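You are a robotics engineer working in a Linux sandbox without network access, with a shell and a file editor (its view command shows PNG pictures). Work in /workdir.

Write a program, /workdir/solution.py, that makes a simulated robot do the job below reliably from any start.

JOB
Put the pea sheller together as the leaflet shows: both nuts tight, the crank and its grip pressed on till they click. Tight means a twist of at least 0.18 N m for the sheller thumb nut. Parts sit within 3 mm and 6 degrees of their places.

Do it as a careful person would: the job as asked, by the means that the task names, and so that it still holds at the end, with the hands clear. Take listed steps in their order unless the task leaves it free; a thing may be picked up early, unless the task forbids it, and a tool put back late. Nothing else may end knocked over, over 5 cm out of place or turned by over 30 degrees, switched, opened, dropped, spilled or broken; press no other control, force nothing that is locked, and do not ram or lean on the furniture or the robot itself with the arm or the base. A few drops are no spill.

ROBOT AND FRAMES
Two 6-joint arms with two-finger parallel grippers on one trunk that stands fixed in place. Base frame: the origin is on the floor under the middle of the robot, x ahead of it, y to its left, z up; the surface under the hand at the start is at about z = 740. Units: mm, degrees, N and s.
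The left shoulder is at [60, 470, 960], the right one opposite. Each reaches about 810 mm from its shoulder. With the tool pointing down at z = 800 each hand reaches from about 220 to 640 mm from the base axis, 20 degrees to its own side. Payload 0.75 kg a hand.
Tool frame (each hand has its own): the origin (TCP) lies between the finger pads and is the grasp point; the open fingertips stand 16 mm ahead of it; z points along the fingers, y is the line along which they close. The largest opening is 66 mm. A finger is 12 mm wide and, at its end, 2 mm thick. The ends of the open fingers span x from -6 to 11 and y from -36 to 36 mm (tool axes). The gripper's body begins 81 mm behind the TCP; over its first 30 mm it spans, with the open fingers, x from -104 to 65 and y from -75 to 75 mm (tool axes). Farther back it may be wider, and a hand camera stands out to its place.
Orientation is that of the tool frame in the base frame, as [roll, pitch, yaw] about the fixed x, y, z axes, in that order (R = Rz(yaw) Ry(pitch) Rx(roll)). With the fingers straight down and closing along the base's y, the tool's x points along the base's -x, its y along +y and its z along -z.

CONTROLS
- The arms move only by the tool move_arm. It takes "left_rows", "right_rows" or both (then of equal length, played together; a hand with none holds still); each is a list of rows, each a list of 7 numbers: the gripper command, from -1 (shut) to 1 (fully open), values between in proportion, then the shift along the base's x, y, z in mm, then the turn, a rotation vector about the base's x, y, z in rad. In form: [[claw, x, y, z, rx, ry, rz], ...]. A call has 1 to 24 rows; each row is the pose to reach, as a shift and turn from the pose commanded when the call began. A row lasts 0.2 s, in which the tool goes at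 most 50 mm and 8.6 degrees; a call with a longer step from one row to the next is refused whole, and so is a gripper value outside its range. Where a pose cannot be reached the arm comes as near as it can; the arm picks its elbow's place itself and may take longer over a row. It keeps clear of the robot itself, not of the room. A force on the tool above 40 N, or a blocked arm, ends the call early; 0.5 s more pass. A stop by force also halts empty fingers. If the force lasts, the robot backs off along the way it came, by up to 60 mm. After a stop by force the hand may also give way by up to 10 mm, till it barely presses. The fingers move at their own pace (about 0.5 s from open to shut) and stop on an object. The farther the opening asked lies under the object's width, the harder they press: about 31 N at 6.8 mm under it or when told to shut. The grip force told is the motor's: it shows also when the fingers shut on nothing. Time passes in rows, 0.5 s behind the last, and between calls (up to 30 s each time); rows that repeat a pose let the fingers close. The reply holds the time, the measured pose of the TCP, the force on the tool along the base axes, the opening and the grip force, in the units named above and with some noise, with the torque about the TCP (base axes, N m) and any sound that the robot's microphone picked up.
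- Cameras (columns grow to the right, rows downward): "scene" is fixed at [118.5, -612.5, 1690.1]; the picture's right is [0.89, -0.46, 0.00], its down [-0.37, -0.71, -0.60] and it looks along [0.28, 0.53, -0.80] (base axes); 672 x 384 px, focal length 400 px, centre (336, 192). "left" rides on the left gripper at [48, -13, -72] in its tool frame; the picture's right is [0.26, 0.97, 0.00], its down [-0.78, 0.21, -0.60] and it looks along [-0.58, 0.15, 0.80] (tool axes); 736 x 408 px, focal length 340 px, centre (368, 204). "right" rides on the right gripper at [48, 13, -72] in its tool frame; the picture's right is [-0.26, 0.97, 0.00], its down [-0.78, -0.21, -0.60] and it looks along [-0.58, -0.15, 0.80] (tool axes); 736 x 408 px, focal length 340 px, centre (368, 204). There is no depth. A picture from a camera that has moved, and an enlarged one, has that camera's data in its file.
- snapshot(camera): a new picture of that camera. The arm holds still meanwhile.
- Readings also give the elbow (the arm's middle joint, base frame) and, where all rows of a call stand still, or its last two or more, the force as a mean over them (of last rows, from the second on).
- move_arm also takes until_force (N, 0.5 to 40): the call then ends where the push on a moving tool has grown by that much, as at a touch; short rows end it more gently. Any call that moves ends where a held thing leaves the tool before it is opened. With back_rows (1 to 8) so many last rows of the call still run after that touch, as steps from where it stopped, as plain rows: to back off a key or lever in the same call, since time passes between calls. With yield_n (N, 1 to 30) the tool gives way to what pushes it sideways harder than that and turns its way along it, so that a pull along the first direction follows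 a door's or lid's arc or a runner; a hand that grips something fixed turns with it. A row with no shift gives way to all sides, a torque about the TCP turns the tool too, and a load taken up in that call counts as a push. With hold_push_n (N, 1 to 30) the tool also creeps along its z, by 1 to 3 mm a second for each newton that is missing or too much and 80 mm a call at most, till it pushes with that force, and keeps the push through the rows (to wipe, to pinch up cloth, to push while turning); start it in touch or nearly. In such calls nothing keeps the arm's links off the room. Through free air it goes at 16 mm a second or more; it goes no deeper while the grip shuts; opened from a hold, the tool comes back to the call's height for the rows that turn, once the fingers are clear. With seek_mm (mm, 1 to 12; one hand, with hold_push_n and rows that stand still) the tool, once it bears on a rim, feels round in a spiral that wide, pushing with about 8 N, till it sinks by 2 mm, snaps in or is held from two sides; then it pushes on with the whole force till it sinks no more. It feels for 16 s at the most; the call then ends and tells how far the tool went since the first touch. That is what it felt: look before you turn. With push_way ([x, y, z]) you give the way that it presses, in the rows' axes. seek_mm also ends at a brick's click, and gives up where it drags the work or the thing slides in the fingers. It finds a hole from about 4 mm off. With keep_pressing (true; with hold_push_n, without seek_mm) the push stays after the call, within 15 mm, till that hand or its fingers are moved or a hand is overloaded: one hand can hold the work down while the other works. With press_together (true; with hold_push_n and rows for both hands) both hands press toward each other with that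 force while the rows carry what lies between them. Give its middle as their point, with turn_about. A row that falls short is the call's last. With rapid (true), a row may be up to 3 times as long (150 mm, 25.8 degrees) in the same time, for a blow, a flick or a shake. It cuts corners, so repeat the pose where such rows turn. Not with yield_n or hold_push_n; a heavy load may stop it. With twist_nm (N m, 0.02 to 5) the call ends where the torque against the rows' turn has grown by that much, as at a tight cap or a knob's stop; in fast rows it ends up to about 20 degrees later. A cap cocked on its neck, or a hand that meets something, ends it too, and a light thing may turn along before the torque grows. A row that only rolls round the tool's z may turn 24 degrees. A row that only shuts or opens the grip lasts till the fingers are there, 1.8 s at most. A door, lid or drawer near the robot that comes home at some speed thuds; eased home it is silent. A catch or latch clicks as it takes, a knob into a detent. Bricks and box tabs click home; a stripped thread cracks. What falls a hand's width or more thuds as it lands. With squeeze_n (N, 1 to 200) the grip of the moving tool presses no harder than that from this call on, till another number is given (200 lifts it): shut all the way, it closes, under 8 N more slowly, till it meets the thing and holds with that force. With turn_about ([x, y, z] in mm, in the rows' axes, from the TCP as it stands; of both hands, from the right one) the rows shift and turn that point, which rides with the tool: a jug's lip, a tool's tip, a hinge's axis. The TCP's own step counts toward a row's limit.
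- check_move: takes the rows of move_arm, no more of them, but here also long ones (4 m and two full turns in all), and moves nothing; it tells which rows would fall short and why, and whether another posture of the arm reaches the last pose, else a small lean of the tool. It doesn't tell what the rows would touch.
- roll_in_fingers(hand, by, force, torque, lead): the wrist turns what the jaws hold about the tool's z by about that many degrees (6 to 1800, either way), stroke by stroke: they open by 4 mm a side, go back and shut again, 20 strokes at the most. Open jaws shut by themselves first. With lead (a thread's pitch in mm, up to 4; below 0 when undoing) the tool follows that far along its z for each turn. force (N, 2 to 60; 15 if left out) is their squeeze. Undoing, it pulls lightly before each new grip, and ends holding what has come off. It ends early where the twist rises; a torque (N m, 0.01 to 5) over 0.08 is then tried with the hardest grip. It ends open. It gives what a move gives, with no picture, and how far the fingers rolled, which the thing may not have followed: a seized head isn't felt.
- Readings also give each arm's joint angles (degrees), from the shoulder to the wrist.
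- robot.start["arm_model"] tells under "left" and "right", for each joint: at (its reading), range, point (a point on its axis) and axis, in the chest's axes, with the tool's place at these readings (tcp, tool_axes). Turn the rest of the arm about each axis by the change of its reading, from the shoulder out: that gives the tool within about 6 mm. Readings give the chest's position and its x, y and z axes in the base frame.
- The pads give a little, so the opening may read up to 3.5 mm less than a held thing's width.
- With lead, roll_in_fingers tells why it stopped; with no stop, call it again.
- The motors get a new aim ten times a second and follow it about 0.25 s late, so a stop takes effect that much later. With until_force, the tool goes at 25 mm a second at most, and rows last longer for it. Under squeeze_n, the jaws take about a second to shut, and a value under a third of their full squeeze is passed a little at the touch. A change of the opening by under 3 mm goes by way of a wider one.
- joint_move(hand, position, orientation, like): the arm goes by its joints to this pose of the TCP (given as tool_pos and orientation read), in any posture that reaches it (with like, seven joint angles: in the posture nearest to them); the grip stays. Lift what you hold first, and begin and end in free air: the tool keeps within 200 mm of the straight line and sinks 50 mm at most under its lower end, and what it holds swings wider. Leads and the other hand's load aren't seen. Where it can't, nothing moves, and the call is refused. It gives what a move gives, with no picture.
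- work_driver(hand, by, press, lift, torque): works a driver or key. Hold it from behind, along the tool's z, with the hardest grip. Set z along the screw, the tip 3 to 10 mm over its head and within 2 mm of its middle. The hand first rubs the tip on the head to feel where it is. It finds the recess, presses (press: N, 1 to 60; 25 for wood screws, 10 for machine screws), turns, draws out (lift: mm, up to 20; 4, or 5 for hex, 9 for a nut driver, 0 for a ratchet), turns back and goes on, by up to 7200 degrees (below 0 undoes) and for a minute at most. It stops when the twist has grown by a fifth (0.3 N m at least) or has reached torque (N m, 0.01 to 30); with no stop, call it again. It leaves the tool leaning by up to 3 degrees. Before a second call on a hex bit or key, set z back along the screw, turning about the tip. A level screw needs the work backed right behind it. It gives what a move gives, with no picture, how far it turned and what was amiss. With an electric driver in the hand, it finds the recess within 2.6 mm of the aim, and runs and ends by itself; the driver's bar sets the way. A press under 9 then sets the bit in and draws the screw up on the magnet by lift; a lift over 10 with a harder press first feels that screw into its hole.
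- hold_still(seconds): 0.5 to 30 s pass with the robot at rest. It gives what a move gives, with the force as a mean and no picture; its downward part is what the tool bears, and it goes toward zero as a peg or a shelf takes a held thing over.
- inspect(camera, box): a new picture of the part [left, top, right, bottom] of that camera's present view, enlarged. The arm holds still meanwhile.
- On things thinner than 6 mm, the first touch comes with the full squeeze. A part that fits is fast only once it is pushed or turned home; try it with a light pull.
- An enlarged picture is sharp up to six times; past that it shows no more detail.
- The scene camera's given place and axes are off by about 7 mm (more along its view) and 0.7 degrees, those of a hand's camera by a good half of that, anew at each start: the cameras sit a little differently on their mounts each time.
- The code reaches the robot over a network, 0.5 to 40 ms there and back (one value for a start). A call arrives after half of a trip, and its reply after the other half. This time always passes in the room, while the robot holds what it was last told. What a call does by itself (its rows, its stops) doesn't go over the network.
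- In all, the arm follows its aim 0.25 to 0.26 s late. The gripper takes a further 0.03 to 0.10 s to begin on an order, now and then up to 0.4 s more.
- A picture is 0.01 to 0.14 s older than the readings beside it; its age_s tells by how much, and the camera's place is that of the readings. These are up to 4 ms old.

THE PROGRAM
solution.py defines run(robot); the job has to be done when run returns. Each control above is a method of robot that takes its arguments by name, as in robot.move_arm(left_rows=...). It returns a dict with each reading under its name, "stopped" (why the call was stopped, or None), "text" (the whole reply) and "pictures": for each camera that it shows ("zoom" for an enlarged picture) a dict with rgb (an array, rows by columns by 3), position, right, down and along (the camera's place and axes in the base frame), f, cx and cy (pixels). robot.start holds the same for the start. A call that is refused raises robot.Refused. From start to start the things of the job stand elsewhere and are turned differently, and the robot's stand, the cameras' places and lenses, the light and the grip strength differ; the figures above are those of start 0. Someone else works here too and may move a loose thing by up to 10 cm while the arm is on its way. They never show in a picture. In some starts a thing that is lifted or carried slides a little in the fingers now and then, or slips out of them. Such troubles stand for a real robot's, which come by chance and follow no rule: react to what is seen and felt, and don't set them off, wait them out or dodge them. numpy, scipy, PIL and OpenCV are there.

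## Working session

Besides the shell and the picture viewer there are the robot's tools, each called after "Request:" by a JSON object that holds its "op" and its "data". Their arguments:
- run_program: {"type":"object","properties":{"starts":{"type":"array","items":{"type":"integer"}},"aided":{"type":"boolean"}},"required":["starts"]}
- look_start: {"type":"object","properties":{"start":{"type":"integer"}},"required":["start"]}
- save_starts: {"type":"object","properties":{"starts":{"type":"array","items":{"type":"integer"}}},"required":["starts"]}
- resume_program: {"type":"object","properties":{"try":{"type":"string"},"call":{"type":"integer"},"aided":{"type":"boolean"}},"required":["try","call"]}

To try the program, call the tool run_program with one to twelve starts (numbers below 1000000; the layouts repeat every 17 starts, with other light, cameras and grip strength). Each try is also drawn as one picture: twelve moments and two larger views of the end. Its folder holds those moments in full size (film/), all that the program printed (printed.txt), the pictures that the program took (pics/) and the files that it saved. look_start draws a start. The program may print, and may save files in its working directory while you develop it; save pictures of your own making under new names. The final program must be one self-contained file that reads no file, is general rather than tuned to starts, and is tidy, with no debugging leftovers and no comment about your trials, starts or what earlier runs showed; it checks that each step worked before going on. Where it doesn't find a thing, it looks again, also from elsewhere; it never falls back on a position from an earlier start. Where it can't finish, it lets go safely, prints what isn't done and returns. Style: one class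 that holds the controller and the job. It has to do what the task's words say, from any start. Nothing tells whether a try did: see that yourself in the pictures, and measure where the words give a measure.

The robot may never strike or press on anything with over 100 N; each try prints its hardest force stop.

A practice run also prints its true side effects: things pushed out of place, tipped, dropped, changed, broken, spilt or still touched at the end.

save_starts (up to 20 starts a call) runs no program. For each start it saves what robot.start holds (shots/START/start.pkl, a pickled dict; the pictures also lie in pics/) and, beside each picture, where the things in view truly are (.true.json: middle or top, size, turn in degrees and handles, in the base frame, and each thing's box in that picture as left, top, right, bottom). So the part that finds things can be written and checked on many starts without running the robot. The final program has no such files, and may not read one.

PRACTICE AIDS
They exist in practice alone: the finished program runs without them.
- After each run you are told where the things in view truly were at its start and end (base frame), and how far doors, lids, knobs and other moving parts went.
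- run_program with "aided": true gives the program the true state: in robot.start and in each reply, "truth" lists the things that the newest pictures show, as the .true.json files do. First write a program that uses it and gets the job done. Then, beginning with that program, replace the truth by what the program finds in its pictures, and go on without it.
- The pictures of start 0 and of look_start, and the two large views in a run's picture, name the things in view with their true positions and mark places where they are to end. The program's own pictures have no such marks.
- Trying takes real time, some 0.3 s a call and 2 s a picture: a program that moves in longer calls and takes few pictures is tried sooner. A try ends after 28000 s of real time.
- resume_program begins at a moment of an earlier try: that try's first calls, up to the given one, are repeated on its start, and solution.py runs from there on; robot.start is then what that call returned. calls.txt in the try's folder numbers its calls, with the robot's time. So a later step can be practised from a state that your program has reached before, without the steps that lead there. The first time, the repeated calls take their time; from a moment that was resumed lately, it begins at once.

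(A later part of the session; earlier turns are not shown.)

```bash
cd /workdir && cat src/d_kin.py src/e_arm.py
```

```text
# ---------------------------------------------------------------- arms

LINKS = np.array([(0, 0, 0), (59.5, 0, 300), (0, 0, 200), (0, 0, 100), (0, 0, 105), (0, 0, 94.8)])
AXES = np.array([Z, Y, Y, Z, Y, Z])
LOWEST = np.array([-170, -95, 27, -168, 8, -169.])
HIGHEST = np.array([170, 69, 165, 168, 119, 169.])
END_STOPS = np.array([174, 69.7, 177, 174, 125, 174])
JERKINESS = np.array([0.07, 0.15, 0.14, 0.2, 0.14, 0.2])
OPENING = 66.0


def wrapped(degrees):
    return (degrees + 180) % 360 - 180


class Arm:
    """The geometry of one arm and what is known about its state; angles are in degrees."""

    def __init__(self, name, start):
        self.name = name
        self.side = 1 if name == "left" else -1
        self.signs = np.where(AXES[:, 2] > 0, -self.side, 1)
        self.shoulder = self.told_shoulder = np.array(start["chest position"]) + (60, 470 * self.side, 0)
        self.offsets = np.zeros(6)
        self.errors = slice(0, 15) if name == "left" else slice(15, 30)
        tool, camera = self.told_tool(start), self.told_camera(start["pictures"][name])
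        self.told_mount = pose((48.3, -12.8 * self.side, -72.4), tool[:3, :3].T @ camera[:3, :3])
        self.told_bias = camera[:3, 3] - (tool @ self.told_mount)[:3, 3]
        self.mount = self.told_mount
        self.wood = wood_colour(start["pictures"][name]["rgb"])
        self.read(start)
        self.aim = self.told_joints + (0, -0.6, -0.1, 0, 0, 0)
        self.sag = np.array([0, 0.1, 0, 0, 0, 0])
        self.aim_doubt = block_diag(spread(0.6, 3), 0.2 ** 2 * np.eye(6))
        self.claw = 1.0
        self.load = None
        self.hold = None
        self.pinched = None

    def told_tool(self, reply):
        rotation = Rotation.from_euler("xyz", reply[self.name + "_orientation"], degrees=True)
        return pose(reply[self.name + "_tool_pos"], rotation.as_matrix())

    @staticmethod
    def told_camera(picture):
        axes = np.array([picture["right"], picture["down"], picture["along"]]).T
        return pose(picture["position"], orthonormal(axes))

    def read(self, reply):
        self.told_joints = np.delete(reply[self.name + "_joint angles"], 2) * self.signs
        self.match(self.told_tool(reply))
        self.width = reply[self.name + "_width"]
        self.force = np.array(reply[self.name + "_contact_force"])
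        self.pressed = np.linalg.norm(self.force) > 15

    def match(self, told_tool):
        """Refines the rounded joint readings by the finer reading of the tool's pose."""
        weights = np.r_[1500, 1500, 1500, 15, 15, 15]
        told_tool = shifted(told_tool, self.shoulder - self.told_shoulder)
        for _ in range(2):
            jacobian = self.jacobian(self.told_joints) * weights[:, None]
            gap = offset(self.forward(self.told_joints), told_tool) * weights
            self.told_joints = self.told_joints + np.linalg.solve(jacobian.T @ jacobian + np.eye(6), jacobian.T @ gap)

    @property
    def joints(self):
        return self.told_joints + self.offsets

    @property
    def tool(self):
        return self.forward(self.joints)

    def chain(self, joints):
        """The pose of the far end of each link."""
        joints = np.radians(joints)
        result, current = [], pose(self.shoulder)
        for j, (axis, link) in enumerate(zip(AXES, LINKS)):
            k = skew(axis)
            a = joints[..., j, None, None]
            step = np.zeros(joints.shape[:-1] + (4, 4))
            step[..., :3, :3] = np.eye(3) + np.sin(a) * k + (1 - np.cos(a)) * (k @ k)
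            step[..., :3, 3], step[..., 3, 3] = step[..., :3, :3] @ link, 1
            current = current @ step
            result.append(current)
        return result

    def forward(self, joints):
        return self.chain(joints)[-1]

    def jacobian(self, joints):
        """The twist of the tool, in its own axes, for a degree of each joint."""
        chain = self.chain(joints)
        back = inv(chain[-1])
        columns = [adjoint(back @ end @ pose(-link))[:, :3] @ axis for end, axis, link in zip(chain, AXES, LINKS)]
        return np.radians(np.array(columns).T)

    def inverse(self, tools):
        """Joint angles for tool poses, with the wrist always bent the same way; NaN if out of reach."""
        upper, bend = np.hypot(*LINKS[1, ::2]), np.arctan2(*LINKS[1, ::2])
        fore, hand = LINKS[2:4, 2].sum(), LINKS[4:, 2].sum()
        wrist = tools[..., :3, 3] - hand * tools[..., :3, 2] - self.shoulder
        span, out = np.linalg.norm(wrist, axis=-1), np.hypot(wrist[..., 0], wrist[..., 1])
        with np.errstate(invalid="ignore"):
            elbow = np.arccos((span ** 2 - upper ** 2 - fore ** 2) / (2 * upper * fore)) + bend
            lean = np.arccos((span ** 2 + upper ** 2 - fore ** 2) / (2 * upper * span))
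        waist, lift = np.arctan2(wrist[..., 1], wrist[..., 0]), np.arctan2(out, wrist[..., 2]) - lean - bend
        joints = np.zeros(span.shape + (6,))
        joints[..., :3] = np.degrees(np.stack([waist, lift, elbow], -1))
        m = np.swapaxes(self.chain(joints)[2][..., :3, :3], -1, -2) @ tools[..., :3, :3]
        joints[..., 3] = np.degrees(np.arctan2(m[..., 1, 2], m[..., 0, 2]))
        joints[..., 4] = np.degrees(np.arccos(np.clip(m[..., 2, 2], -1, 1)))
        joints[..., 5] = np.degrees(np.arctan2(m[..., 2, 1], -m[..., 2, 0]))
        return joints

    def lead(self, joints, way):
        """How far the aims must lie from the joints to move them forward (1), back (-1) or not at all (0)."""
        reach = np.linalg.norm((self.forward(joints)[..., :3, 3] - self.shoulder)[..., :2], axis=-1)
        friction = np.multiply.outer(np.ones_like(reach), [0.08, 0, 0.36, 0.1, 0.27, 0.1])
        friction[..., 1] = 0.45 + 0.0017 * reach
        return self.sag + friction * (way - np.eye(6)[1])

    def aims(self, path):
        """The aims that lead the joints along a path, and the way in which each joint moves last."""
        stuck, ways = self.joints, [np.zeros(6)]
        for joints in path:
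            moving = np.abs(joints - stuck) > JERKINESS / 3
            ways.append(np.where(moving, np.sign(joints - stuck), ways[-1]))
            stuck = np.where(moving, joints, stuck)
        return np.minimum(path - self.offsets + self.lead(path, np.array(ways[1:])), END_STOPS), ways[-1]

    def learn_sag(self, ways):
        """After a move in free air, the aim of a joint that moved lies at the edge of its friction, any other within it.

        A Kalman filter shares out what is left over between the pose believed to be commanded and the joints' sag."""
        excess = self.aim - self.told_joints - self.lead(self.joints, 0)
        friction = self.lead(self.joints, 1) - self.lead(self.joints, 0)
        surprise = np.where(ways, excess - ways * friction, excess - np.clip(excess, -friction, friction))
        jacobian = self.jacobian(self.joints)
        per_pose = np.linalg.inv(np.r_[jacobian[:3], self.tool[:3, :3] @ jacobian[3:]])
        sensitivity = np.c_[per_pose, np.eye(6)]
        self.aim_doubt += block_diag(spread(0.01, 0.05), 0.02 ** 2 * np.eye(6))
        expected = (sensitivity @ self.aim_doubt @ sensitivity.T + per_pose @ spread(0.1, 0.8) @ per_pose.T
                    + np.diag(JERKINESS ** 2 + 1e4 * (surprise == 0)))
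        expected *= max(1, surprise @ np.linalg.solve(expected, surprise) / 25)
        gain = self.aim_doubt @ sensitivity.T @ np.linalg.inv(expected)
        drift, sag = np.split(gain @ surprise, 2)
        self.aim, self.sag = self.aim - per_pose @ drift, self.sag + sag
        self.aim_doubt -= gain @ expected @ gain.T

    def halted(self):
        """After a stop the commanded pose is about the measured one."""
        self.aim = self.told_joints.copy()
        self.aim_doubt[:6, :6] += spread((1, 1, 2), 4)

    @staticmethod
    def slack(joints):
        """Degrees to the nearest limit, a stretched elbow or wrist included; below zero if out of reach."""
        return np.nan_to_num(np.minimum(joints - LOWEST, HIGHEST - joints).min(-1), nan=-99)

    def trace(self, tools, first):
        """The joint angles along tool poses, going on from first, for as long as they can be followed."""
        path, previous = [], first
        for tool in tools:
            joints = self.inverse(tool)
            if self.slack(joints) < -4 or np.abs(joints - previous).max() > 25:
                break
            path.append(joints)
            previous = joints


# ---------------------------------------------------------------- the controller and the job

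STANDOFF, HARD = 40.0, 7.0
SNUG, TIGHT, STROKE, NUT_OPENING = 0.16, 0.25, 310.0, 40.0
Plan = collections.namedtuple("Plan", "arm grasp tool spot")


class Setback(Exception):
    """A step did not go as planned."""


class PeaSheller:
    """Moves the arms, keeps track of the things on the table, and does the job."""

    def __init__(self, robot):
        self.robot = robot
        self.arms = [Arm(name, robot.start) for name in ("left", "right")]
        self.frame = None
        self.things, self.haunts, self.mishaps = [], [], []
        self.top = np.array([(240, -650), (790, 750)])
        self.furniture = {"stand": (Shape(box((-300, 190), (-600, 600), (600, 850)), 100), pose()),
                          "wall": (Shape(box((-300, 1100), (0, 300), (600, 1600)), 100), pose((0, 570, 0))),
                          "unknown": (Shape(box((175, 1100), (-800, 800), (700, 800))
                                            + box((660, 1100), (-400, 600), (800, 1080)), 100), pose())}
        each_arm = np.r_[1, 0.5, 0.8, 2, 2, 3, np.radians([0.4, 0.4, 0.4]), 3, 3, 5, 2, 2, 1.5]
        self.doubt = np.diag(np.r_[each_arm, each_arm, 0.001, 0.001, 0, 0, 0, 1] ** 2)
        self.steps = leaflet_steps()
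        self.reply, self.snapped = robot.start, False

    # ------------------------------------------------------------ moving

    def call(self, control, **arguments):
        try:
            self.reply = getattr(self.robot, control)(**arguments)
        except self.robot.Refused as refusal:
            raise Setback("a move was refused: %s" % refusal)
        self.snapped |= "snap" in str(self.reply.get("heard"))
        for arm in self.arms:
            arm.read(self.reply)
        return self.reply

    def follow(self, arm, path, pace=1.0, free=True, **options):
        """Runs along joint positions; free tells that the hand is in free air all the way."""
        path, first = np.atleast_2d(path), arm.joints
        aims, ways = arm.aims(path)
        self.play({arm: aims}, pace, **options)
        if free and not arm.pressed:
            moved = arm.joints - first
            arm.learn_sag(np.where(np.abs(path - first).max(0) > 2, ways, np.sign(moved) * (np.abs(moved) > JERKINESS)))

    def play(self, paths, pace=1.0, **options):
        """Sends paths of joint aims, one for each arm named, as rows of even length."""
        paths = {arm: np.vstack([arm.aim, aims]) for arm, aims in paths.items()}
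        efforts = []
        for arm, aims in paths.items():
            if np.isnan(aims).any():
                raise Setback("the way leads out of the arm's reach")
            tools = arm.forward(aims)
            cosines = (np.einsum("nij,nij->n", tools[1:, :3, :3], tools[:-1, :3, :3]) - 1) / 2
            efforts += [np.linalg.norm(np.diff(tools[:, :3, 3], axis=0), axis=1) / 45,
                        np.degrees(np.arccos(np.clip(cosines, -1, 1))) / 7.8, np.abs(np.diff(aims, axis=0)).max(1) / 9]
        done = np.r_[0, np.cumsum(np.max(efforts, axis=0) / pace + 1e-9)]
        marks = np.linspace(0, done[-1], 1 + int(np.ceil(done[-1])))[1:]
        for chunk in np.array_split(marks, int(np.ceil(len(marks) / 24))):
            rows = {}
            for arm, aims in paths.items():
                steps = np.array([np.interp(chunk, done, column) for column in aims.T]).T
                origin, arm.aim = arm.forward(arm.aim), steps[-1]
                rows[arm.name + "_rows"] = [[arm.claw, *(tool[:3, 3] - origin[:3, 3]), *rotvec(tool[:3, :3] @ origin[:3, :3].T)]
                                            for tool in arm.forward(steps)]
            if self.call("move_arm", **rows, **options)["stopped"] or "out of reach" in self.reply["text"]:
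                for arm in paths:
                    arm.halted()
                raise Setback("the arm was stopped: %s" % (self.reply["stopped"] or "out of reach"))

    def relax(self, *arms, lean=0.0):
        """Takes all push off the hands, so that they stay put; with lean they would sooner sink than rise."""
        self.play({arm: arm.told_joints + arm.lead(arm.told_joints, lean * np.eye(6)[1]) for arm in arms}, 0.3)

    @staticmethod
    def between(start, end, step=8.0):
        """Poses on the straight way from one pose to another."""
        shift, twist = end[:3, 3] - start[:3, 3], rotvec(end[:3, :3] @ start[:3, :3].T)
        count = 1 + int(max(np.linalg.norm(shift) / step, np.degrees(np.linalg.norm(twist)) / 2.5))
        return [pose(start[:3, 3] + s * shift, rot(s * twist) @ start[:3, :3]) for s in np.linspace(0, 1, count + 1)[1:]]

    @staticmethod
    def sweep(*corners):
        """Joint positions on the way through the given ones."""
        return np.vstack([np.linspace(a, b, 2 + int(np.abs(b - a).max() / 2))[1:] for a, b in zip(corners, corners[1:])])

    def straight(self, arm, tool, pace=1.0, free=True, **options):
        tools = self.between(arm.tool, tool)
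        path = arm.trace(tools, arm.joints)
        if len(path) < max(len(tools) - 1, 1):
            raise Setback("the arm can't follow a straight way")
        self.follow(arm, path, pace, free, **options)

    def roll(self, arm, degrees, step=23.0, sink=0.0, **options):
        """Turns the hand about its own axis while it sinks along it; tells whether something stopped it."""
        command = arm.forward(arm.aim)
        motion = np.r_[sink * command[:3, 2], np.radians(degrees) * command[:3, 2]]
        rows = [[arm.claw, *(share * motion)] for share in np.linspace(0, 1, 1 + int(np.ceil(abs(degrees) / step)))[1:]]
        stopped = self.call("move_arm", **{arm.name + "_rows": rows}, **options)["stopped"]
        arm.aim = arm.inverse(command @ pose((0, 0, sink), turn(Z, degrees)))
        if stopped:
            arm.halted()
        return bool(stopped)

    def fingers(self, arm, width, **options):
        claw = float(np.clip(2 * width / OPENING - 1, -1, 1))
        if claw != arm.claw:
            arm.claw = claw
            self.call("move_arm", **{arm.name + "_rows": [[claw, 0, 0, 0, 0, 0, 0]]}, **options)

    # ------------------------------------------------------------ looking

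    def look(self, arm, point=None, field=None):
        """A picture from a hand; with point and field, enlarged to show that many mm round the point."""
        if point is None:
            picture = self.robot.snapshot(camera=arm.name)["pictures"][arm.name]
        else:
            whole = View(self.robot.start["pictures"][arm.name], arm.tool @ arm.mount)
            half = whole.size / 2 * np.clip(field * whole.scale(point) / whole.size[1], 1 / 6, 1)
            middle = np.clip(whole.project(point), half, whole.size - half)
            corners = [int(round(v)) for v in (*(middle - half), *(middle + half))]
            picture = self.robot.inspect(camera=arm.name, box=corners)["pictures"]["zoom"]
        return self.view(arm, picture)

    def view(self, arm, picture):
        arm.match(shifted(arm.told_camera(picture), -arm.told_bias) @ inv(arm.told_mount))
        view = View(picture, arm.tool @ arm.mount, arm.wood)
        view.fingers = [(finger_shape(round(arm.width, 1)), arm.tool)]
        return view

    def learn(self, sensitivity, noise, belief, fit):
        """Kalman update of joint offsets, camera mounts and the frame's pose from one fit."""
        expected = sensitivity @ self.doubt @ sensitivity.T + noise
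        gain = self.doubt @ sensitivity.T @ np.linalg.inv(expected)
        change = gain @ offset(belief, fit.pose)
        self.doubt -= gain @ (expected - np.linalg.inv(fit.information + np.linalg.inv(expected))) @ gain.T
        self.doubt = (self.doubt + self.doubt.T) / 2
        for arm in self.arms:
            joints, mount, shoulder = np.split(change[arm.errors], (6, 12))
            arm.offsets, arm.mount, arm.shoulder = arm.offsets + joints, nudge(arm.mount, mount), arm.shoulder + shoulder
        if self.frame is not None:
            self.frame = nudge(self.frame, change[30:])

    def calibrate_mount(self, arm, view):
        """Finds where the camera really sits on the hand, from the fingers in its picture."""
        shape, tool = view.fingers[0]
        sensitivity = np.zeros((6, 36))
        sensitivity[:, arm.errors][:, 6:12] = -adjoint(arm.mount)
        noise = spread(0.2, 0.25)
        covariance = sensitivity @ self.doubt @ sensitivity.T + noise
        guesses = [view.slide(shape, shifted(tool, depth * view.camera[:3, 2]), 10, fingers=False)[0]
                   for depth in range(-15, 16, 3)]
        fits = [view.fit(shape, guess, covariance, prior=tool, reach=3, rounds=12, fingers=False) for guess in guesses]
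        best = max(fits, key=lambda fit: fit.score)
        if best.score > 0.3:
            self.learn(sensitivity, noise, tool, best)

    def sight_frame(self, arm, view, others=(), guess=None, least=0.3):
        """Fits the frame in a picture and learns from it; gives its pose as seen, or None if it isn't there."""
        from_camera = -adjoint(inv(self.frame) @ view.camera)
        sensitivity = np.zeros((6, 36))
        sensitivity[:, arm.errors] = from_camera @ np.c_[adjoint(inv(arm.mount)) @ arm.jacobian(arm.joints), np.eye(6),
                                                         np.r_[np.zeros((3, 3)), view.camera[:3, :3].T]]
        sensitivity[:, 30:] = np.eye(6)
        noise = from_camera @ spread(0.1, 0.3) @ from_camera.T
        covariance = sensitivity @ self.doubt @ sensitivity.T + noise
        reach = 3 * np.sqrt(np.trace(covariance[3:, 3:])) if guess is None else 0
        if guess is None:
            guess = self.frame if reach < 3 else view.slide(FRAME.shape, self.frame, reach, others)[0]
        fit = view.fit(FRAME.shape, guess, covariance, others, self.frame, *((2.5, 9) if reach < 8 else (9, 18)))
        if fit.score < max(least, 0.4 * (len(others) <= 3)):
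            return None
        self.learn(sensitivity, noise, self.frame, fit)
        return arm.tool @ arm.mount @ inv(view.camera) @ fit.pose

    def check_frame(self, arm):
        """The frame's pose as a hand's camera sees it from where it is."""
        view, others = self.look(arm), self.bodies([FRAME])
        others += [] if arm.load is None else [(arm.load.shape, arm.tool @ arm.hold)]
        if view.visible(FRAME.shape, self.frame, others)[3] < 80:
            return self.frame
        for degrees, mm in ((0.2, 0.5), (2, 5)):
            self.doubt_frame(degrees, mm)
            if (seen := self.sight_frame(arm, view, others)) is not None:
                return seen
        raise Setback("the frame isn't where it was")

    def doubt_frame(self, degrees, mm):
        """The frame may have slid on the table."""
        self.doubt[32:35, 32:35] += np.diag([np.radians(degrees), mm, mm]) ** 2

    def viewpoint(self, arm, point, direction, distance, roll, pixel=(368, 130)):
        """The tool pose from which the camera sees a point along a direction, at that pixel."""
        ray = unit(np.r_[(np.array(pixel) - (368, 204)) / 340, 1])
        level = turn(Z, roll) @ np.diag([-1., 1, -1]) @ arm.mount[:3, :3]
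        return pose(point - unit(direction) * distance, swing(level @ ray, direction) @ level) @ inv(arm.mount)

    def settle(self, arm, tool, spot=(0, 0, 10), way=Z, across=0.6, along=1.5, degrees=1.0, tries=6):
        """Corrects in free air till a spot of the hand is where that tool pose puts it.

        Each try moves only those joints that gain more than their jerks are likely to cost."""
        lengthwise = np.outer(way, way)
        weights = np.zeros((6, 6))
        weights[:3, :3] = np.degrees(1) / degrees * np.eye(3)
        weights[3:, 3:] = (lengthwise / along + (np.eye(3) - lengthwise) / across) @ tool[:3, :3]
        weights = weights @ adjoint(pose(-np.asarray(spot, float)))
        for attempt in range(tries + 1):
            gap = weights @ offset(arm.tool, tool)
            miss = max(np.linalg.norm(gap[:3]), np.linalg.norm(gap[3:]))
            if miss < 1 + 0.05 * attempt or attempt == tries or attempt > 0 and arm.pressed:
                return miss < 2.6
            effect, best = weights @ arm.jacobian(arm.joints), (np.inf, None)
            for chosen in list(itertools.product((0, 1), repeat=6))[1:]:
                some = effect * chosen
                step = np.linalg.solve(some.T @ some + 0.05 * np.eye(6), some.T @ gap)
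                cost = np.sum((some @ step - gap) ** 2) + 0.5 * np.sum((some * JERKINESS) ** 2)
                best = min(best, (cost, step), key=lambda pair: pair[0])
            self.follow(arm, arm.joints + best[1], 0.3)
```

```bash
cd /workdir && cat src/f_plan.py src/h_grasp.py
```

```text
    # ------------------------------------------------------------ keeping clear

    @property
    def table(self):
        return 740.0 if self.frame is None else self.frame[2, 3]

    def bodies(self, without=()):
        """Shape and pose of everything that stands in the way."""
        carried = [arm.load for arm in self.arms]
        known = [(thing.shape, thing.pose if thing.seat is None else self.frame @ thing.seat.place)
                 for thing in self.things if thing not in without and thing not in carried]
        return known + ([] if self.frame is None or FRAME in without else [(FRAME.shape, self.frame)])

    def screens(self, thing):
        """What may hide a part."""
        return self.bodies([thing]) + [body for name, body in self.furniture.items() if name.endswith("rim")]

    def obscured(self, thing, eye):
        """The share of a part that other things hide from there."""
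        points = apply(thing.pose, thing.shape.points[::1 + len(thing.shape.points) // 30])
        points = points + 4 * unit(eye - points)
        return np.any([shape.hides(apply(inv(place), eye), apply(inv(place), points))
                       for shape, place in self.screens(thing)], axis=0).mean()

    @staticmethod
    def arm_balls(arm, joints, width):
        """Centres and radii of balls that cover an arm in each of several postures."""
        chain = arm.chain(joints)
        balls = hand_balls(round(width, 1))
        tool, elbow, wrist = chain[-1], chain[1][:, None, :3, 3], chain[3][:, None, :3, 3]
        centres = balls[:, :3] @ np.swapaxes(tool[:, :3, :3], 1, 2) + tool[:, None, :3, 3]
        forearm = elbow + np.linspace(0, 0.85, 6)[:, None] * (wrist - elbow)
        return np.concatenate([centres, forearm], 1), np.r_[balls[:, 3], np.full(6, 45)]

    @staticmethod
    def room(centres, radii, bodies, enough=30.0):
        """The least distance from each set of balls to the bodies."""
        least = np.full(len(centres), float(enough))
        centres = centres.astype(np.float32)
        lows, highs = (centres - radii[:, None]).min(1), (centres + radii[:, None]).max(1)
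        for shape, place in bodies:
            corners = apply(place, shape.corners)
            near = np.flatnonzero(((lows < corners.max(0) + enough) & (highs > corners.min(0) - enough)).all(1))
            local = (centres[near] - np.float32(place[:3, 3])) @ np.float32(place[:3, :3])
            outside = np.maximum(np.abs(local - np.float32(shape.centre)) - np.float32(shape.high - shape.centre), 0)
            outside = np.sqrt(np.einsum("nki,nki->nk", outside, outside))
            rows, columns = np.nonzero(outside - radii < least[near, None])
            for part in np.array_split(np.arange(len(rows)), 1 + len(rows) // 5000) if len(rows) else ():
                r, c = rows[part], columns[part]
                depth = np.maximum(shape.distance(local[r, c]), np.where(outside[r, c] > 0, outside[r, c], -np.inf))
                np.minimum.at(least, near[r], depth - radii[c])
        return least

    def clearance(self, arm, joints, width=None, without=(), alone=False, enough=30.0):
        """How far an arm stays from everything in each posture; alone leaves out its load and the other arm."""
        joints = np.atleast_2d(joints)
        centres, radii = self.arm_balls(arm, joints, arm.width if width is None else width)
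        if arm.load is not None and not alone:
            points = apply(arm.hold, arm.load.shape.points[::1 + len(arm.load.shape.points) // 200])
            tools = arm.forward(joints)
            centres = np.concatenate([centres, points @ np.swapaxes(tools[:, :3, :3], 1, 2) + tools[:, None, :3, 3]], 1)
            radii = np.r_[radii, np.zeros(len(points))]
        least = self.room(centres, radii, self.bodies(without) + list(self.furniture.values()), enough)
        least = np.minimum(least, (centres[..., 2] - radii).min(1) - self.table)
        other = self.other(arm)
        return least if alone else np.minimum(least, self.apart(centres, radii, other, other.joints[None], other.width) - 15)

    def apart(self, centres, radii, arm, joints, width):
        """The least distance from each set of balls to an arm in one posture, or in one for each set."""
        theirs, their_radii = self.arm_balls(arm, joints, width)
        ours, some = ((r > 3) | (np.arange(len(r)) % 12 == 0) for r in (radii, their_radii))
        gaps = np.linalg.norm(centres[:, ours, None] - theirs[:, None, some], axis=3)
        return (gaps - radii[ours, None] - their_radii[some]).min((1, 2))

    def other(self, arm):
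        return self.arms[arm is self.arms[0]]

    def nearest(self, place):
        return min(self.arms, key=lambda arm: np.linalg.norm((arm.tool - place)[:3, 3]))

    def rise(self, arm, joints, drift):
        """Joint positions that lift the tool with a drift to the side, drawn in toward the shoulder where need be."""
        tool = arm.forward(joints)
        ups, backs = np.arange(10, self.table + 360 - tool[2, 3], 10), np.arange(0, 200, 4)
        tools = np.tile(tool, (len(ups), len(backs), 1, 1))
        tools[..., :3, 3] += np.outer(ups, Z + drift)[:, None] + np.outer(backs, unit((arm.shoulder - tool[:3, 3]) * (1, 1, 0)))
        path = [joints]
        for options in arm.inverse(tools):
            allowed = (arm.slack(options) > min(arm.slack(joints), 0) - 2) & (np.abs(options - path[-1]).max(1) < 12)
            path.append(options[allowed.argmax()] if allowed.any() else path[-1] - (0, 1.2, 0, 0, 0, 0))

    def route(self, arm, goal, wanted=18.0):
        """Joint positions on a clear way to a posture, lifting the hand as far as that needs, and their clearances."""
        ends = np.array([arm.joints, goal])
        if np.isnan(goal).any():
            raise Setback("the arm doesn't reach there")
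        at_ends, random = self.clearance(arm, ends), np.random.default_rng(0)

        def first_clear(paths):
            best = (-np.inf, None, None)
            for path in paths:
                distances = np.linalg.norm(arm.forward(path)[:, None, :3, 3] - arm.forward(ends)[:, :3, 3], axis=2)
                clearances = self.clearance(arm, path, enough=wanted + 1)
                spare = (clearances - np.minimum((at_ends - 1.5 + 0.06 * distances).min(1), wanted)).min()
                best = max(best, (spare, path, clearances), key=lambda entry: entry[0])
                if spare >= 0:
                    break
            return best

        def ways():
            yield self.sweep(*ends)
            drifts = [0 * X] + [turn(Z, a) @ X * slope for slope in (0.3, 0.8) for a in range(0, 360, 45)]
            rises = [first_clear(self.rise(arm, joints, drift) for drift in drifts)[1] for joints in ends]
            for k, height in enumerate([70, 120, 170, 220, 280, 350, *random.uniform(150, 350, 16)]):
                up, down = (rise[:1 + np.count_nonzero(arm.forward(rise[1:])[:, 2, 3] < self.table + height)] for rise in rises)
                middle = (up[-1] + down[-1]) / 2 + (k > 5) * random.normal((0, -10, 0, 0, 0, 0), (15, 15, 15, 20, 20, 20))
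                yield np.vstack([up[1:], self.sweep(up[-1], np.clip(middle, LOWEST, HIGHEST), down[-1]), down[-2::-1]])

        _, path, clearances = first_clear(ways())
        if clearances.min() < min(4, at_ends.min() - 2.5):
            raise Setback("no clear way for the arm")
        return path, clearances

    def travel(self, arm, goal, pace=1.0):
        """Takes an arm to a posture, more slowly where it passes close to something."""
        path, clearances = self.route(arm, goal)
        self.follow(arm, path, np.clip(minimum_filter1d(clearances, 5) / 18, 0.3, pace))

    def park(self, arm):
        """Takes an arm out of the way, over its own side of the table."""
        tool = pose((300, 430 * arm.side, self.table + 290), np.diag([-1., 1, -1]))
        if np.linalg.norm(arm.tool[:3, 3] - tool[:3, 3]) > 40:
            self.travel(arm, arm.inverse(tool))

    def lookout(self, arm, point, distance, slant=25.0, azimuth=None, thing=None):
        """Takes the camera to where it sees a point, and a part that lies there, from about that distance; tells if it could."""
        rays = [turn(Z, a) @ turn(Y, -s) @ -Z for s in (10, 25, 40, 55) for a in range(0, 360, 30)]
        wishes = [abs(angle(ray, -Z) - slant) if azimuth is None else angle(ray, turn(Z, azimuth) @ turn(Y, -slant) @ -Z)
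                  for ray in rays]
        hidden = [0 if thing is None else self.obscured(thing, point - distance * ray) for ray in rays]
        tools = [self.viewpoint(arm, point, ray, distance, roll) for ray in rays for roll in range(0, 360, 30)]
        joints = arm.inverse(np.array(tools))
        costs = (np.abs(joints - arm.joints) @ (0.3, 0.3, 0.2, 0.2, 0.2, 0.15) + 20 * (joints[:, 4] < 20)
                 + np.repeat(3 * np.array(wishes) + 300 * np.array(hidden), 12))
        for k in [k for k in np.argsort(costs) if arm.slack(joints[k]) > 3][:200]:
            if self.clearance(arm, joints[k])[0] > 25:
                self.travel(arm, joints[k])
                return True
        return False

    # ------------------------------------------------------------ choosing grasps

    @staticmethod
    def strain(arm, tools, least_slack=1.0):
        """How awkward each tool pose is for an arm (infinite if it won't do), and the joint angles."""
        joints = np.full(tools.shape[:-2] + (6,), np.nan)
        downward = tools[..., 2, 2] < -0.3
        joints[downward] = arm.inverse(tools[downward])
        slack = arm.slack(joints)
        tilt = np.degrees(np.arccos(np.clip(-tools[..., 2, 2], -1, 1)))
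        costs = ((tilt / 35) ** 2 + np.maximum(18 - slack, 0) / 6 + 3 * np.maximum(1 - slack, 0)
                 + np.maximum(np.abs(joints[..., 3]) - 80, 0) / 25)
        return np.where(slack > least_slack, costs, np.inf), joints

    def rate(self, arm, thing, tools, width, exit, gap, leeway=0.0):
        """The cost of pinching a part with each tool pose, coming and going both empty and with the part.

        Leeway loosens the margins for the joints (in degrees) and for clearance (in mm)."""
        costs, joints = self.strain(arm, tools, 1 - leeway)
        least = np.full(len(tools), 6.0)
        opened = min(width + 2 * gap, OPENING)
        for back, share, opening in ((0, 0, opened), (15, 0, opened), (STANDOFF, 0, opened), (0, 0.4, width), (0, 1, width)):
            live = np.flatnonzero(np.isfinite(costs))
            more, moved = self.strain(arm, pose(share * exit) @ tools[live] @ pose((0, 0, -back)), 1 - leeway)
            costs[live] = np.where(np.abs(moved - joints[live]).max(1) < 45, np.maximum(costs[live], more), np.inf)
            moved, live = moved[np.isfinite(costs[live])], live[np.isfinite(costs[live])]
            least[live] = np.minimum(least[live], self.clearance(arm, moved, opening, [thing], alone=True, enough=6))
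            costs[least < -leeway] = np.inf
        return costs + (6 - least) ** 3 / 30

    @staticmethod
    def askew(tools):
        """Variants of tool poses for a part that is hard to reach, and their costs.

        They are tilted a little, pinch nearer the fingertips, or are turned so that the part swings round as they shut."""
        variants, costs = [], []
        for yaw, tilt, back in itertools.product((0, -7, 7, -14, 14), (0, -5, 5), (0, 2)):
            pads = tools @ PAD
            pads[..., :3, :3] = turn(Z, yaw) @ pads[..., :3, :3] @ turn(Y, tilt)
            variants.append(pads @ pose((0, 0, -back)) @ inv(PAD))
            costs.append(abs(yaw) / 7 + abs(tilt) / 10 + back / 2)
        return np.concatenate(variants, 1), np.repeat(costs, tools.shape[1])

    def options(self, arm, thing, place, exit=30 * Z, gap=4.0, allowed=True, hard=False):
        """For each of a part's grasps, the least cost of using it at a place, and the tool pose for that."""
        grasps = thing.kind.grasps
        tools = place @ thing.kind.twins @ np.array([grasp.tool for grasp in grasps])[:, None]
        tools, extra = self.askew(tools) if hard else (tools, 0)
        widths, costs = np.array([grasp.width for grasp in grasps]), np.full(tools.shape[:2], np.inf)
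        for width in np.unique(widths):
            rows = (widths == width) & allowed
            rated = self.rate(arm, thing, tools[rows].reshape(-1, 4, 4), width, exit, gap, 1.5 * hard)
            costs[rows] = rated.reshape(-1, tools.shape[1]) + extra
        turning = np.einsum("ij,cnij->cn", arm.tool[:3, :3], tools[..., :3, :3])
        costs += 0.15 * (3 - turning)
        for tool in [tool for hand, tool in self.mishaps if hand is arm]:
            costs += 2.5 * ((np.abs(tools - tool)[..., :3, :] / (0.2, 0.2, 0.2, 15)).max((2, 3)) < 1)
        return costs.min(1), tools[np.arange(len(tools)), costs.argmin(1)]

    def exit(self, seat):
        """The shift that takes a part from its seat to where it is lined up."""
        return -self.frame[:3, :3] @ seat.way * seat.lift

    def seat_costs(self, thing, seat):
        """For each arm, the cost of setting a part in its seat with each grasp."""
        ways = np.array([grasp.tool[:3, 2] for grasp in thing.kind.grasps])
        allowed = ways[:, 2] < (-0.45 if thing.kind in (CRANK, GRIP) else 2)
        return {arm: self.options(arm, thing, self.frame @ seat.place, self.exit(seat), 2.5, allowed)[0] for arm in self.arms}

    def spots(self, thing, up, keep_out=()):
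        """Some poses in which a part could be put down on level ground, clear of everything; most near the frame."""
        shape, middle = thing.shape, np.mean([self.furniture[arm.name + " board"][1][:3, 3] for arm in self.arms], axis=0)
        random = np.random.default_rng(round(self.reply["t"]))
        rotations = random.choice(thing.kind.attitudes([up], 15), 3000)
        centres = np.c_[random.uniform(self.top[0, 0] + 35, middle[0] + 125, 3000),
                        middle[1] + 430 * random.uniform(-1, 1, 3000) * random.uniform(0.3, 1, 3000), np.zeros(3000)]
        points = (shape.points[::1 + len(shape.points) // 60] - shape.centre) @ np.swapaxes(rotations, 1, 2) + centres[:, None]
        levels = self.ground(np.concatenate([points + (x, y, 0) for x in (-7, 7) for y in (-7, 7)], 1))
        lift = np.outer(levels[:, 0] - ((shape.corners - shape.centre) @ up).min(), Z)
        around = self.bodies([thing]) + [body for name, body in self.furniture.items() if "board" not in name]
        free = ((np.ptp(levels, axis=1) == 0) & (points[..., 0].min(1) > self.top[0, 0] + 20)
                & (self.room(points + lift[:, None], np.zeros(points.shape[1]), around + list(keep_out), 16) >= 16))
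        chosen = np.flatnonzero(free)[:2000 // max(len(thing.kind.twins), 4)]
        return np.array([pose(centres[k] + lift[k] - rotations[k] @ shape.centre, rotations[k]) for k in chosen])

    def rough_costs(self, arm, kind, places, costs):
        """For each place, the least of costs plus strain over the grasps, with no regard to clearance."""
        tools = np.array([grasp.tool for grasp in kind.grasps])
        upright = (places[0] @ kind.twins @ tools[:, None])[..., 2, 2].min(1) < -0.6
        least = np.full(len(places), np.inf)
        for k in [k for k in np.argsort(costs) if upright[k] and np.isfinite(costs[k])][:50]:
            least = np.minimum(least, costs[k] + self.strain(arm, places[:, None] @ kind.twins @ tools[k])[0].min(1))
        return least

    def plan(self, thing, goal=None, keep_out=(), patience=4.0):
        """The next move of a part: arm, grasp, tool pose to take it, and a spot to put it down, if any.

        Goal holds the costs at the seat.  The part is put down on the way only if that saves more than patience."""
        thing.square()
        kind, goal, plans = thing.kind, goal or {}, []
        base = np.array([grasp.cost for grasp in kind.grasps])
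        for hard in (False, True):
            picks = {arm: self.options(arm, thing, thing.pose, hard=hard) for arm in self.arms}
            if min((base + costs).min() for costs, _ in picks.values()) < HARD:
                break
        righting = np.array([(kind.twins @ grasp.tool)[:, :3, 2] @ kind.ups[0] for grasp in kind.grasps]).min(1) < -0.7

        def offer(arm, costs, spot=None):
            totals = base + picks[arm][0] + costs
            plans.append((totals.min(), Plan(arm, kind.grasps[totals.argmin()], picks[arm][1][totals.argmin()], spot)))

        def costs_at(arm, place, elsewhere):
            return self.options(arm, thing, place, allowed=np.isfinite(elsewhere))[0]

        for arm in goal:
            offer(arm, goal[arm])
        for up in kind.ups:
            if any(cost < patience + (4 if up is kind.ups[0] else 16) for cost, _ in plans):
                break
            places = self.spots(thing, up, keep_out)
            if not len(places):
                continue
            handy = np.min([self.rough_costs(arm, kind, places, np.where(righting, base, np.inf)) for arm in self.arms
                            if not goal or np.isfinite(goal[arm]).any()] + [np.full(len(places), 15)], axis=0)
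            onward = 14 + handy + np.linalg.norm(places[:, :3, 3] - (self.frame if goal else thing.pose)[:3, 3], axis=1) / 60
            finish = np.min([onward] + [self.rough_costs(arm, kind, places, base + goal[arm]) for arm in goal], axis=0)
            for arm in self.arms:
                totals = self.rough_costs(arm, kind, places, base + picks[arm][0]) + finish + onward / 10
                for tried, k in enumerate(k for k in np.argsort(totals)[:30] if np.isfinite(totals[k])):
                    if tried >= 8 and (up is not kind.ups[0] or patience + totals[k] > min(cost for cost, _ in plans) - 2):
                        break
                    rest = min([onward[k]] + [(base + costs + costs_at(other, places[k], costs)).min()
                                              for other, costs in goal.items()])
                    offer(arm, patience + rest + costs_at(arm, places[k], picks[arm][0]), places[k])
        cost, best = min(plans, key=lambda pair: pair[0], default=(np.inf, None))
        if not np.isfinite(cost):
            self.lose(thing, thing.centre)
            raise Setback("no grasp reaches the " + thing.kind.name)
        return best
```

```bash
cd /workdir && cat src/g_find.py
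```

```text
    # ------------------------------------------------------------ telling how a part lies

    def ground(self, points, inset=0.0):
        """The height of the table, or of a board on it, under points."""
        boards = [place for name, (_, place) in self.furniture.items() if name.endswith("board")]
        return self.table + 9 * sum((np.abs(points - place[:3, 3])[..., :2] + inset < (160, 135)).all(-1) for place in boards)

    def guesses(self, kind, view, point, evidence, reach, leaning):
        """The poses near a point whose outlines suit the evidence best, lying flat or leaning."""
        small = kind.shape.radius < 45
        ups = kind.leanings(55 if small else 16, 18 if small else 15) if leaning and not kind.vague else kind.ups
        places = [pose(point - r @ kind.shape.centre, r) for r in kind.attitudes(ups, 15 if small else 10)]
        result = []
        for score, place in view.match(kind.shape, places, evidence, reach) if places else ():
            centre = apply(place, kind.shape.centre)
            height = centre[2] - apply(place, kind.shape.corners)[:, 2].min()
            result.append((score, shifted(place, view.on_level(view.project(centre), self.table + 5 + height) - centre)))
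        return result

    def judge(self, kind, view, place, evidence, others, reach=None):
        """Fits a pose to one picture; a pose that lacks its main paint or sinks into the ground counts for less."""
        loose = spread(8, 5 + 0.05 * kind.shape.radius)
        if kind.vague:
            upward = unit(place[2, :3] * (Z if abs(place[2, 2]) > 0.7 else X + Y))
            place = place @ pose(kind.shape.centre, swing(upward, place[2, :3])) @ pose(-kind.shape.centre)
            loose[:3, :3] *= np.outer(upward, upward) + 0.005 * np.eye(3)
        fit = view.fit(kind.shape, place, loose, others, reach=reach or 1.5 + 0.06 * kind.shape.radius, rounds=12)
        outline = max(view.match(kind.shape, [fit.pose], evidence, 0, 40)[0][0], 0)
        inside = (view.outline([(kind.shape, fit.pose)]) > 0) & (evidence > 0)
        outline *= view.painted(kind.paints[:1])[inside].sum() > 0.25 * inside.sum()
        corners = apply(fit.pose, kind.shape.corners)
        tolerance = 2 + (0.01 + kind.shape.size_doubt) * (view.eye[2] - self.table)
        outline /= 1 + max((self.ground(corners, 8) - corners[:, 2]).max() / tolerance - 1, 0) ** 2
        depth = np.r_[0, 0, 0, 0.02 * apply(inv(fit.pose), view.eye)]
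        covariance = np.linalg.inv(np.linalg.inv(loose) + fit.information) + spread(0.3, 0.2) + np.outer(depth, depth)
        return Thing(kind, fit.pose, covariance, view, np.sqrt(fit.score * outline), fit.support * outline ** 2)

    def recognise(self, kinds, view, point, others=(), reach=None):
        """Ways in which a part of those kinds could lie near a point, the likeliest first."""
        evidence = {kind: view.evidence(kind.paints, others, point[2] - 5) for kind in kinds}
        found = []
        for leaning in (False, True)[:2 - all(kind.vague for kind in kinds)]:
            guesses = {kind: self.guesses(kind, view, point, evidence[kind], reach or 0.6 * kind.shape.radius, leaning)
                       for kind in kinds}
            least = max([0.4] + [0.82 * guessed[0][0] for guessed in guesses.values() if guessed])
            found += [self.judge(kind, view, place, evidence[kind], others)
                      for kind in kinds for score, place in guesses[kind][:12] if score > least]
            if not found:
                return []
            best = max(found, key=lambda thing: thing.merit)
            kinds = [best.kind]
            if best.kind.shape.radius > 45 and best.merit > 0.7:
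                break
        return sorted((thing for thing in found if thing.kind is best.kind), key=lambda thing: -thing.support)

    def examine(self, thing, view):
        """Looks for a part where it should lie, and weighs what is found against its last picture."""
        kind, others = thing.kind, self.bodies([thing])
        others += [body for body in self.screens(thing)[len(others):] if not view.unhidden(thing.corners, [body], False).all()]
        earlier, level = thing.view, thing.centre[2] - 5
        evidence = view.evidence(kind.paints, others, level)
        start = view.match(kind.shape, [thing.pose], evidence, 10, 40)[0][1]
        found = [self.judge(kind, view, start, evidence, others), *self.recognise([kind], view, thing.centre, others)[:4]]
        found = [new for new in found if new.merit > 0.44]
        if earlier is not None and found:
            evidence = earlier.evidence(kind.paints, others, level)
            for new in found:
                rays = unit([new.centre - view.eye, earlier.eye - thing.centre]).T
                along = np.linalg.solve(rays.T @ rays + 0.01 * np.eye(2), rays.T @ (thing.centre - new.centre))[0]
                old = self.judge(kind, earlier, shifted(new.pose, np.clip(along, -15, 15) * rays[:, 0]), evidence, others)
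                if old.merit > 0.5 and np.linalg.norm(old.centre - new.centre) < 20:
                    new.absorb(old.pose, old.covariance + spread(0.5, 1.2))
                    new.support, new.sightings = new.support + old.support, 2
        if found:
            vars(thing).update(vars(max(found, key=lambda new: new.support)))
            self.rest(thing)
        return bool(found)

    def rest(self, thing):
        """Uses the knowledge that a loose part lies on the table or on a board."""
        if "leaflet" not in self.furniture:
            return
        lowest = thing.corners[thing.corners[:, 2].argmin()]
        tilt = min(angle(thing.pose[:3, :3] @ twin[:3, :3] @ up, Z) for twin in thing.kind.twins for up in thing.kind.ups)
        level = min(self.ground(thing.centre), self.ground(lowest) if tilt > 2.5 else np.inf)
        gap = level - lowest[2] + 2 * (thing.kind in ROLLERS)
        upward = np.r_[0, 0, 0, thing.pose[2, :3]]
        variance = upward @ thing.covariance @ upward + 0.7 ** 2
        if gap ** 2 < 9 * variance:
            gain = thing.covariance @ upward / variance
            thing.pose, thing.covariance = nudge(thing.pose, gain * gap), thing.covariance - variance * np.outer(gain, gain)

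    def close_up(self, arm, thing):
        return self.look(arm, thing.centre, 1.6 * thing.shape.radius + 45)

    # ------------------------------------------------------------ surveying the table

    def missing(self):
        kinds = [thing.kind for thing in self.things]
        return [kind for kind in dict.fromkeys(KIT) if kinds.count(kind) < KIT.count(kind)]

    def scan(self, arm, view):
        """Looks closely at each patch of paint that no known thing explains, and at things seen only once."""
        for thing in [thing for thing in self.things if thing.sightings < 2 and thing.seat is None]:
            if (view.shows(thing.corners, self.bodies([thing])).mean() > 0.9 and view.scale(thing.centre) > 0.6
                    and (thing.view is None or angle(thing.view.eye - thing.centre, view.eye - thing.centre) > 15)
                    and not self.examine(thing, self.close_up(arm, thing))):
                self.things.remove(thing)
        known = len(self.things)
        for paint, point, extent in view.blobs(self.bodies(), self.table + 14):
            kinds = [kind for kind in dict.fromkeys(KIT) if kind.paints[0] == paint and 0.7 < extent / kind.shape.radius < 3.2]
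            if (kinds and view.scale(point) > 0.55 and (point[:2] > self.top[0] - 10).all() and (point[:2] < self.top[1]).all()
                    and view.unhidden(point[None] - 12 * unit(point - view.eye) - 14 * Z, self.bodies()[known:])[0]
                    and not any(thing.shape.distance(apply(inv(thing.pose), [point]))[0] < 8 for thing in self.things)):
                found = self.recognise(kinds, self.look(arm, point, 1.3 * extent + 50), point, self.bodies())
                if found and found[0].merit > 0.55:
                    self.things.append(found[0])
                    self.rest(found[0])

    def spot_frame(self, view):
        """The pose of the frame with all that is mounted on it, searched for afresh in one picture; or None."""
        seats = [thing.seat for thing in self.things if thing.seat is not None]
        shape = Shape(FRAME.shape.pieces + [piece.moved(seat.place) for seat in seats for piece in seat.kind.shape.pieces], 3.0)
        evidence = (view.evidence(FRAME.paints) + view.evidence(FRAME.paints + [seat.kind.paints[0] for seat in seats])) / 2
        blobs = view.blobs((), self.table + 70, amid_wood=False)
        points = [point for paint, point, extent in blobs if paint == "blue" and extent > 100][:2]
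        facing, fits = 0, [Fit(None)]
        if self.frame is not None:
            facing, points = heading(self.frame[:3, 0]), points[:1] + [apply(self.frame, shape.centre)]
        rotations = [turn(Z, facing + degrees) for degrees in range(-90, 90, 5)]
        for point, depth in itertools.product(points, (0.9, 0.95, 1, 1.05, 1.1)):
            places = [pose(view.eye + depth * (point - view.eye) - r @ shape.centre, r) for r in rotations]
            for _, place in view.match(shape, places, evidence, 90, 30)[:3]:
                fits.append(view.fit(shape, place, spread(5, 30), reach=12, rounds=21))
        best = max(fits, key=lambda fit: fit.score * min(fit.length, 600))
        return best.pose if best.score > 0.33 else None

    def find_frame(self, arm):
        """Finds the frame where it was last seen or else afresh, trying several viewpoints."""
        last = [] if self.frame is None else [self.frame[:2, 3]]
        for x, y in last + [(470, 70), (420, 180), (420, -40), (560, 70), (350, 70)]:
            if self.lookout(arm, np.array([x, y, self.table + 30]), 360, 25, -40 * arm.side):
                view, others = self.look(arm), self.bodies([FRAME])
                if last:
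                    self.doubt_frame(1, 3)
                    if self.sight_frame(arm, view, others, least=0.43) is not None:
                        return
                seen = self.spot_frame(view)
                if seen is not None:
                    self.frame = pose((*seen[:2, 3], self.table), turn(Z, heading(seen[:3, 0])))
                    self.doubt_frame(5, 30)
                    if self.sight_frame(arm, view, self.bodies([FRAME]), seen) is not None:
                        return
        raise Setback("the frame wasn't found")

    def study_frame(self, arm):
        """Calibrates an arm on the frame from several sides; tells how much better the studs fit than turned about."""
        shape, sightings, agreement = Shape(studs(), 1.0), 0, 0.0
        for azimuth, slant in ((-40, 30), (-100, 35), (30, 30), (170, 15), (-70, 20), (0, 20), (-140, 25), (-30, 45)):
            if sightings == 4 or not self.lookout(arm, apply(self.frame, (0, 0, 60)), 290, slant, azimuth * arm.side):
                continue
            view = self.look(arm)
            if self.sight_frame(arm, view, guess=self.spot_frame(view) if sightings == 0 else None) is not None:
                sightings += 1
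                if sightings > 2:
                    view = self.look(arm, apply(self.frame, (0, 0, 150)), 130)
                    scores = [view.fit(shape, self.frame @ twin, spread(0.3, 1)).score for twin in FRAME.twins]
                    agreement += scores[0] - scores[1]
        if sightings < 3:
            raise Setback("the %s camera didn't see the frame well" % arm.name)
        return agreement

    def sweep_table(self, arm, cells, seen, times, azimuth=None, searching=False):
        """Looks over the cells on an arm's side till each has been seen that often; gives the pictures."""
        near = np.linalg.norm(cells[:, None] - cells, axis=2)
        ours = (cells[:, 1] - 40) * arm.side > 0
        views = []
        while True:
            gain = (near < 140) @ (np.maximum(times - seen, 0) ** 2 * ours) * (seen < times) * ours
            if gain.max() < (2 if searching else 5) or searching and not self.missing():
                return views
            target = gain.argmax()
            seen[near[target] < 45] += 1
            if self.lookout(arm, cells[target], 370, 20 if azimuth is None else 30, azimuth):
                views.append(self.look(arm))
                self.scan(arm, views[-1])
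                if searching:
                    self.weed()
                close = np.linalg.norm(cells - views[-1].eye, axis=1) < 560
                seen += close & views[-1].shows(cells + 15 * Z, [(FRAME.shape, self.frame)], 25)

    def cells(self):
        """Points all over the table, but for those under the frame and the leaflet."""
        xs, ys = (np.arange(low + 15, high, 35) for low, high in self.top.T)
        cells = np.array([(x, y, self.table) for x in xs for y in ys])
        for shape, place in [(FRAME.shape, self.frame), *([self.furniture["leaflet"]] if "leaflet" in self.furniture else [])]:
            cells = cells[shape.distance(apply(inv(place), cells + Z)) > 0]
        return cells

    def mosaic(self, views, xs, ys, height):
        """The colours on a level, put together from several pictures; NaN where none shows them."""
        points = np.stack([*np.meshgrid(xs, ys, indexing="ij"), np.full((len(xs), len(ys)), height)], -1)
        total = np.zeros(points.shape)
        for view in views:
            free = ~view.covered([(FRAME.shape, self.frame)], 3)
            layers = np.dstack([chroma(view.rgb) - view.wood, np.ones_like(free)]).astype(np.float32) * free[..., None]
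            nearness = (300 / np.linalg.norm(points - view.eye, axis=2)) ** 8
            total += cv2.remap(layers, view.project(points).astype(np.float32), None, cv2.INTER_NEAREST) * nearness[..., None]
        return np.where(total[..., 2:] > 1e-5, total[..., :2] / (total[..., 2:] + 1e-12), np.nan)

    @staticmethod
    def lay(values, length, width, yaw=0.0):
        """For each 2 mm cell, how much higher the values are inside than outside the near edge and
        the sides of a rectangle whose near edge is centred there."""
        half = int(max(length, width / 2) / 2) + 25
        grid = 2.0 * np.stack(np.mgrid[-half:half + 1, -half:half + 1], -1) @ turn(Z, yaw)[:2, :2]
        depth = np.minimum(grid[..., 0], width / 2 - np.abs(grid[..., 1]))
        template = np.clip(depth, -1, 1) * (np.abs(depth) < 16) * (grid[..., 0] < length)
        known = np.isfinite(values).astype(np.float32)
        inside, outside = (np.maximum(sign * template, 0).astype(np.float32) for sign in (1, -1))
        means = [cv2.filter2D(np.nan_to_num(values).astype(np.float32), -1, band, borderType=cv2.BORDER_CONSTANT)
                 / (cv2.filter2D(known, -1, band, borderType=cv2.BORDER_CONSTANT) + 0.1 * band.sum())
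                 for band in (inside, outside)]
        return means[0] - means[1]

    @staticmethod
    def step(places, profile, low, high):
        """Where between low and high a profile rises most."""
        rise = np.convolve(profile, np.repeat([1.0, -1.0], 6), "same")
        return places[np.where((places > low) & (places < high), np.nan_to_num(rise), -9).argmax()] - 1

    def map_furniture(self, views):
        """Finds the two boards, the table's edges and the leaflet; a wall runs along the left edge."""
        xs, ys = np.arange(150, 860, 2.0), np.arange(-850, 950, 2.0)
        u, v = self.mosaic(views, xs, ys, self.table + 9).transpose(2, 0, 1)
        pale = self.lay(np.where((np.abs(u) < 0.13) & (np.abs(v) < 0.13), -u, np.nan), 300, 270)
        sides = [np.where(np.outer((xs > 260) & (xs < 420), np.abs(ys - self.frame[1, 3] - 300 * arm.side) < 160), pale, -1)
                 for arm in self.arms]
        row = sum(side.max(1) for side in sides).argmax()
        boards = [np.array([xs[row] + 160, ys[side[row].argmax()], self.table]) for side in sides]
        for arm, board in zip(self.arms, boards):
            self.furniture[arm.name + " board"] = (BOARD, pose(board))
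            self.furniture[arm.name + " rim"] = (BOARD_RIM, pose(board))
        middle = np.mean(boards, axis=0)
        u, v = self.mosaic(views, xs, ys, self.table).transpose(2, 0, 1)
        redness = np.ma.masked_invalid(np.clip(u, -0.2, 0.1))
        rows = redness[:, np.abs(ys - middle[1]) < 550].mean(1).filled(np.nan)
        columns = redness[np.abs(xs - middle[0]) < 160].mean(0).filled(np.nan)
        near = self.step(xs, rows, middle[0] - 280, middle[0] - 175)
        right = self.step(ys, columns, boards[1][1] - 520, boards[1][1] - 200)
        left = self.step(ys, -columns, boards[0][1] + 200, boards[0][1] + 520)
        self.top = np.array([(near, right), (middle[0] + 300, left)])
        self.furniture["wall"] = (self.furniture["wall"][0], pose((0, left, 0)))
        allowed = np.outer(xs > middle[0] + 120, np.abs(ys - middle[1]) < 250)
        scores = {yaw: self.lay(-np.clip(v, -0.25, 0), 40, 422, yaw) * allowed for yaw in np.arange(-20, 21, 1.0)}
        yaw = max(scores, key=lambda yaw: scores[yaw].max())
        row, column = np.unravel_index(scores[yaw].argmax(), u.shape)
        self.furniture["leaflet"] = (LEAFLET, pose((xs[row], ys[column], self.table), turn(Z, yaw)))
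        self.furniture["unknown"] = (Shape(box((middle[0] + 280, 1100), (-800, 800), (700, 810)), 100), pose())

    def weed(self):
        """Forgets what can't be a part: things off the table or in the leaflet, and the worst of too many."""
        shape, place = self.furniture["leaflet"]
        kept = []
        for thing in sorted(self.things, key=lambda thing: (thing.seat is None, -thing.merit - 0.2 * thing.sightings)):
            if (thing.seat is not None or (thing.centre[:2] > self.top[0]).all() and (thing.centre[:2] < self.top[1]).all()
                    and shape.distance(apply(inv(place), [thing.centre]))[0] > 0
                    and [other.kind for other in kept].count(thing.kind) < KIT.count(thing.kind)):
                kept.append(thing)
        self.things = kept

    def search(self, rounds=4):
        """Looks where parts got lost and then over the table, from a new side each round, till none is missing."""
        haunts, self.haunts = self.haunts, []
        for azimuth, point in itertools.product((None, 60, -60), haunts):
            arm = self.arms[int(point[1] < 40)]
            if self.missing() or any(thing.sightings < 2 and np.linalg.norm(thing.centre - point) < 150
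                                     for thing in self.things if thing.seat is None):
                self.park(self.other(arm))
                if self.lookout(arm, point, 340, 20 if azimuth is None else 30, azimuth):
                    self.scan(arm, self.look(arm))
                    self.weed()
        cells = self.cells()
        for azimuth in (None, 60, -60, 150)[:rounds]:
            seen = np.zeros(len(cells))
            for arm in self.arms:
                if self.missing():
                    self.park(self.other(arm))
                    self.sweep_table(arm, cells, seen, 1, azimuth, searching=True)

    def survey(self):
        """Calibrates both arms and finds the frame, the furniture and the parts."""
        left, right = self.arms
        for arm in self.arms:
            self.calibrate_mount(arm, self.view(arm, self.robot.start["pictures"][arm.name]))
        self.park(right)
        self.find_frame(left)
        agreement = self.study_frame(left)
        self.park(left)
        if agreement + self.study_frame(right) < 0:
            about = np.eye(36)
            about[30:, 30:] = adjoint(FRAME.twins[1])
            self.frame, self.doubt = self.frame @ FRAME.twins[1], about @ self.doubt @ about.T
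        cells = self.cells()
        middling = np.abs(cells[:, 1] - self.frame[1, 3])
        seen = 1.0 * (cells[:, 0] > 650) * (1 + (middling < 150)) + (middling > 520) + (cells[:, 0] < 280)
        views = self.sweep_table(right, cells, seen, 2)
        self.park(right)
        views += self.sweep_table(left, cells, seen, 2)
        self.map_furniture(views)
        self.weed()
        for thing in self.things:
            self.rest(thing)
            if thing.kind in ROLLERS:
                across = turn(Z, heading(thing.pose[:3, 2]) + 90)
                self.furniture[thing.kind.name + " cradles"] = (CRADLES, pose(thing.pose[:3, 3], across))
        self.search()
```

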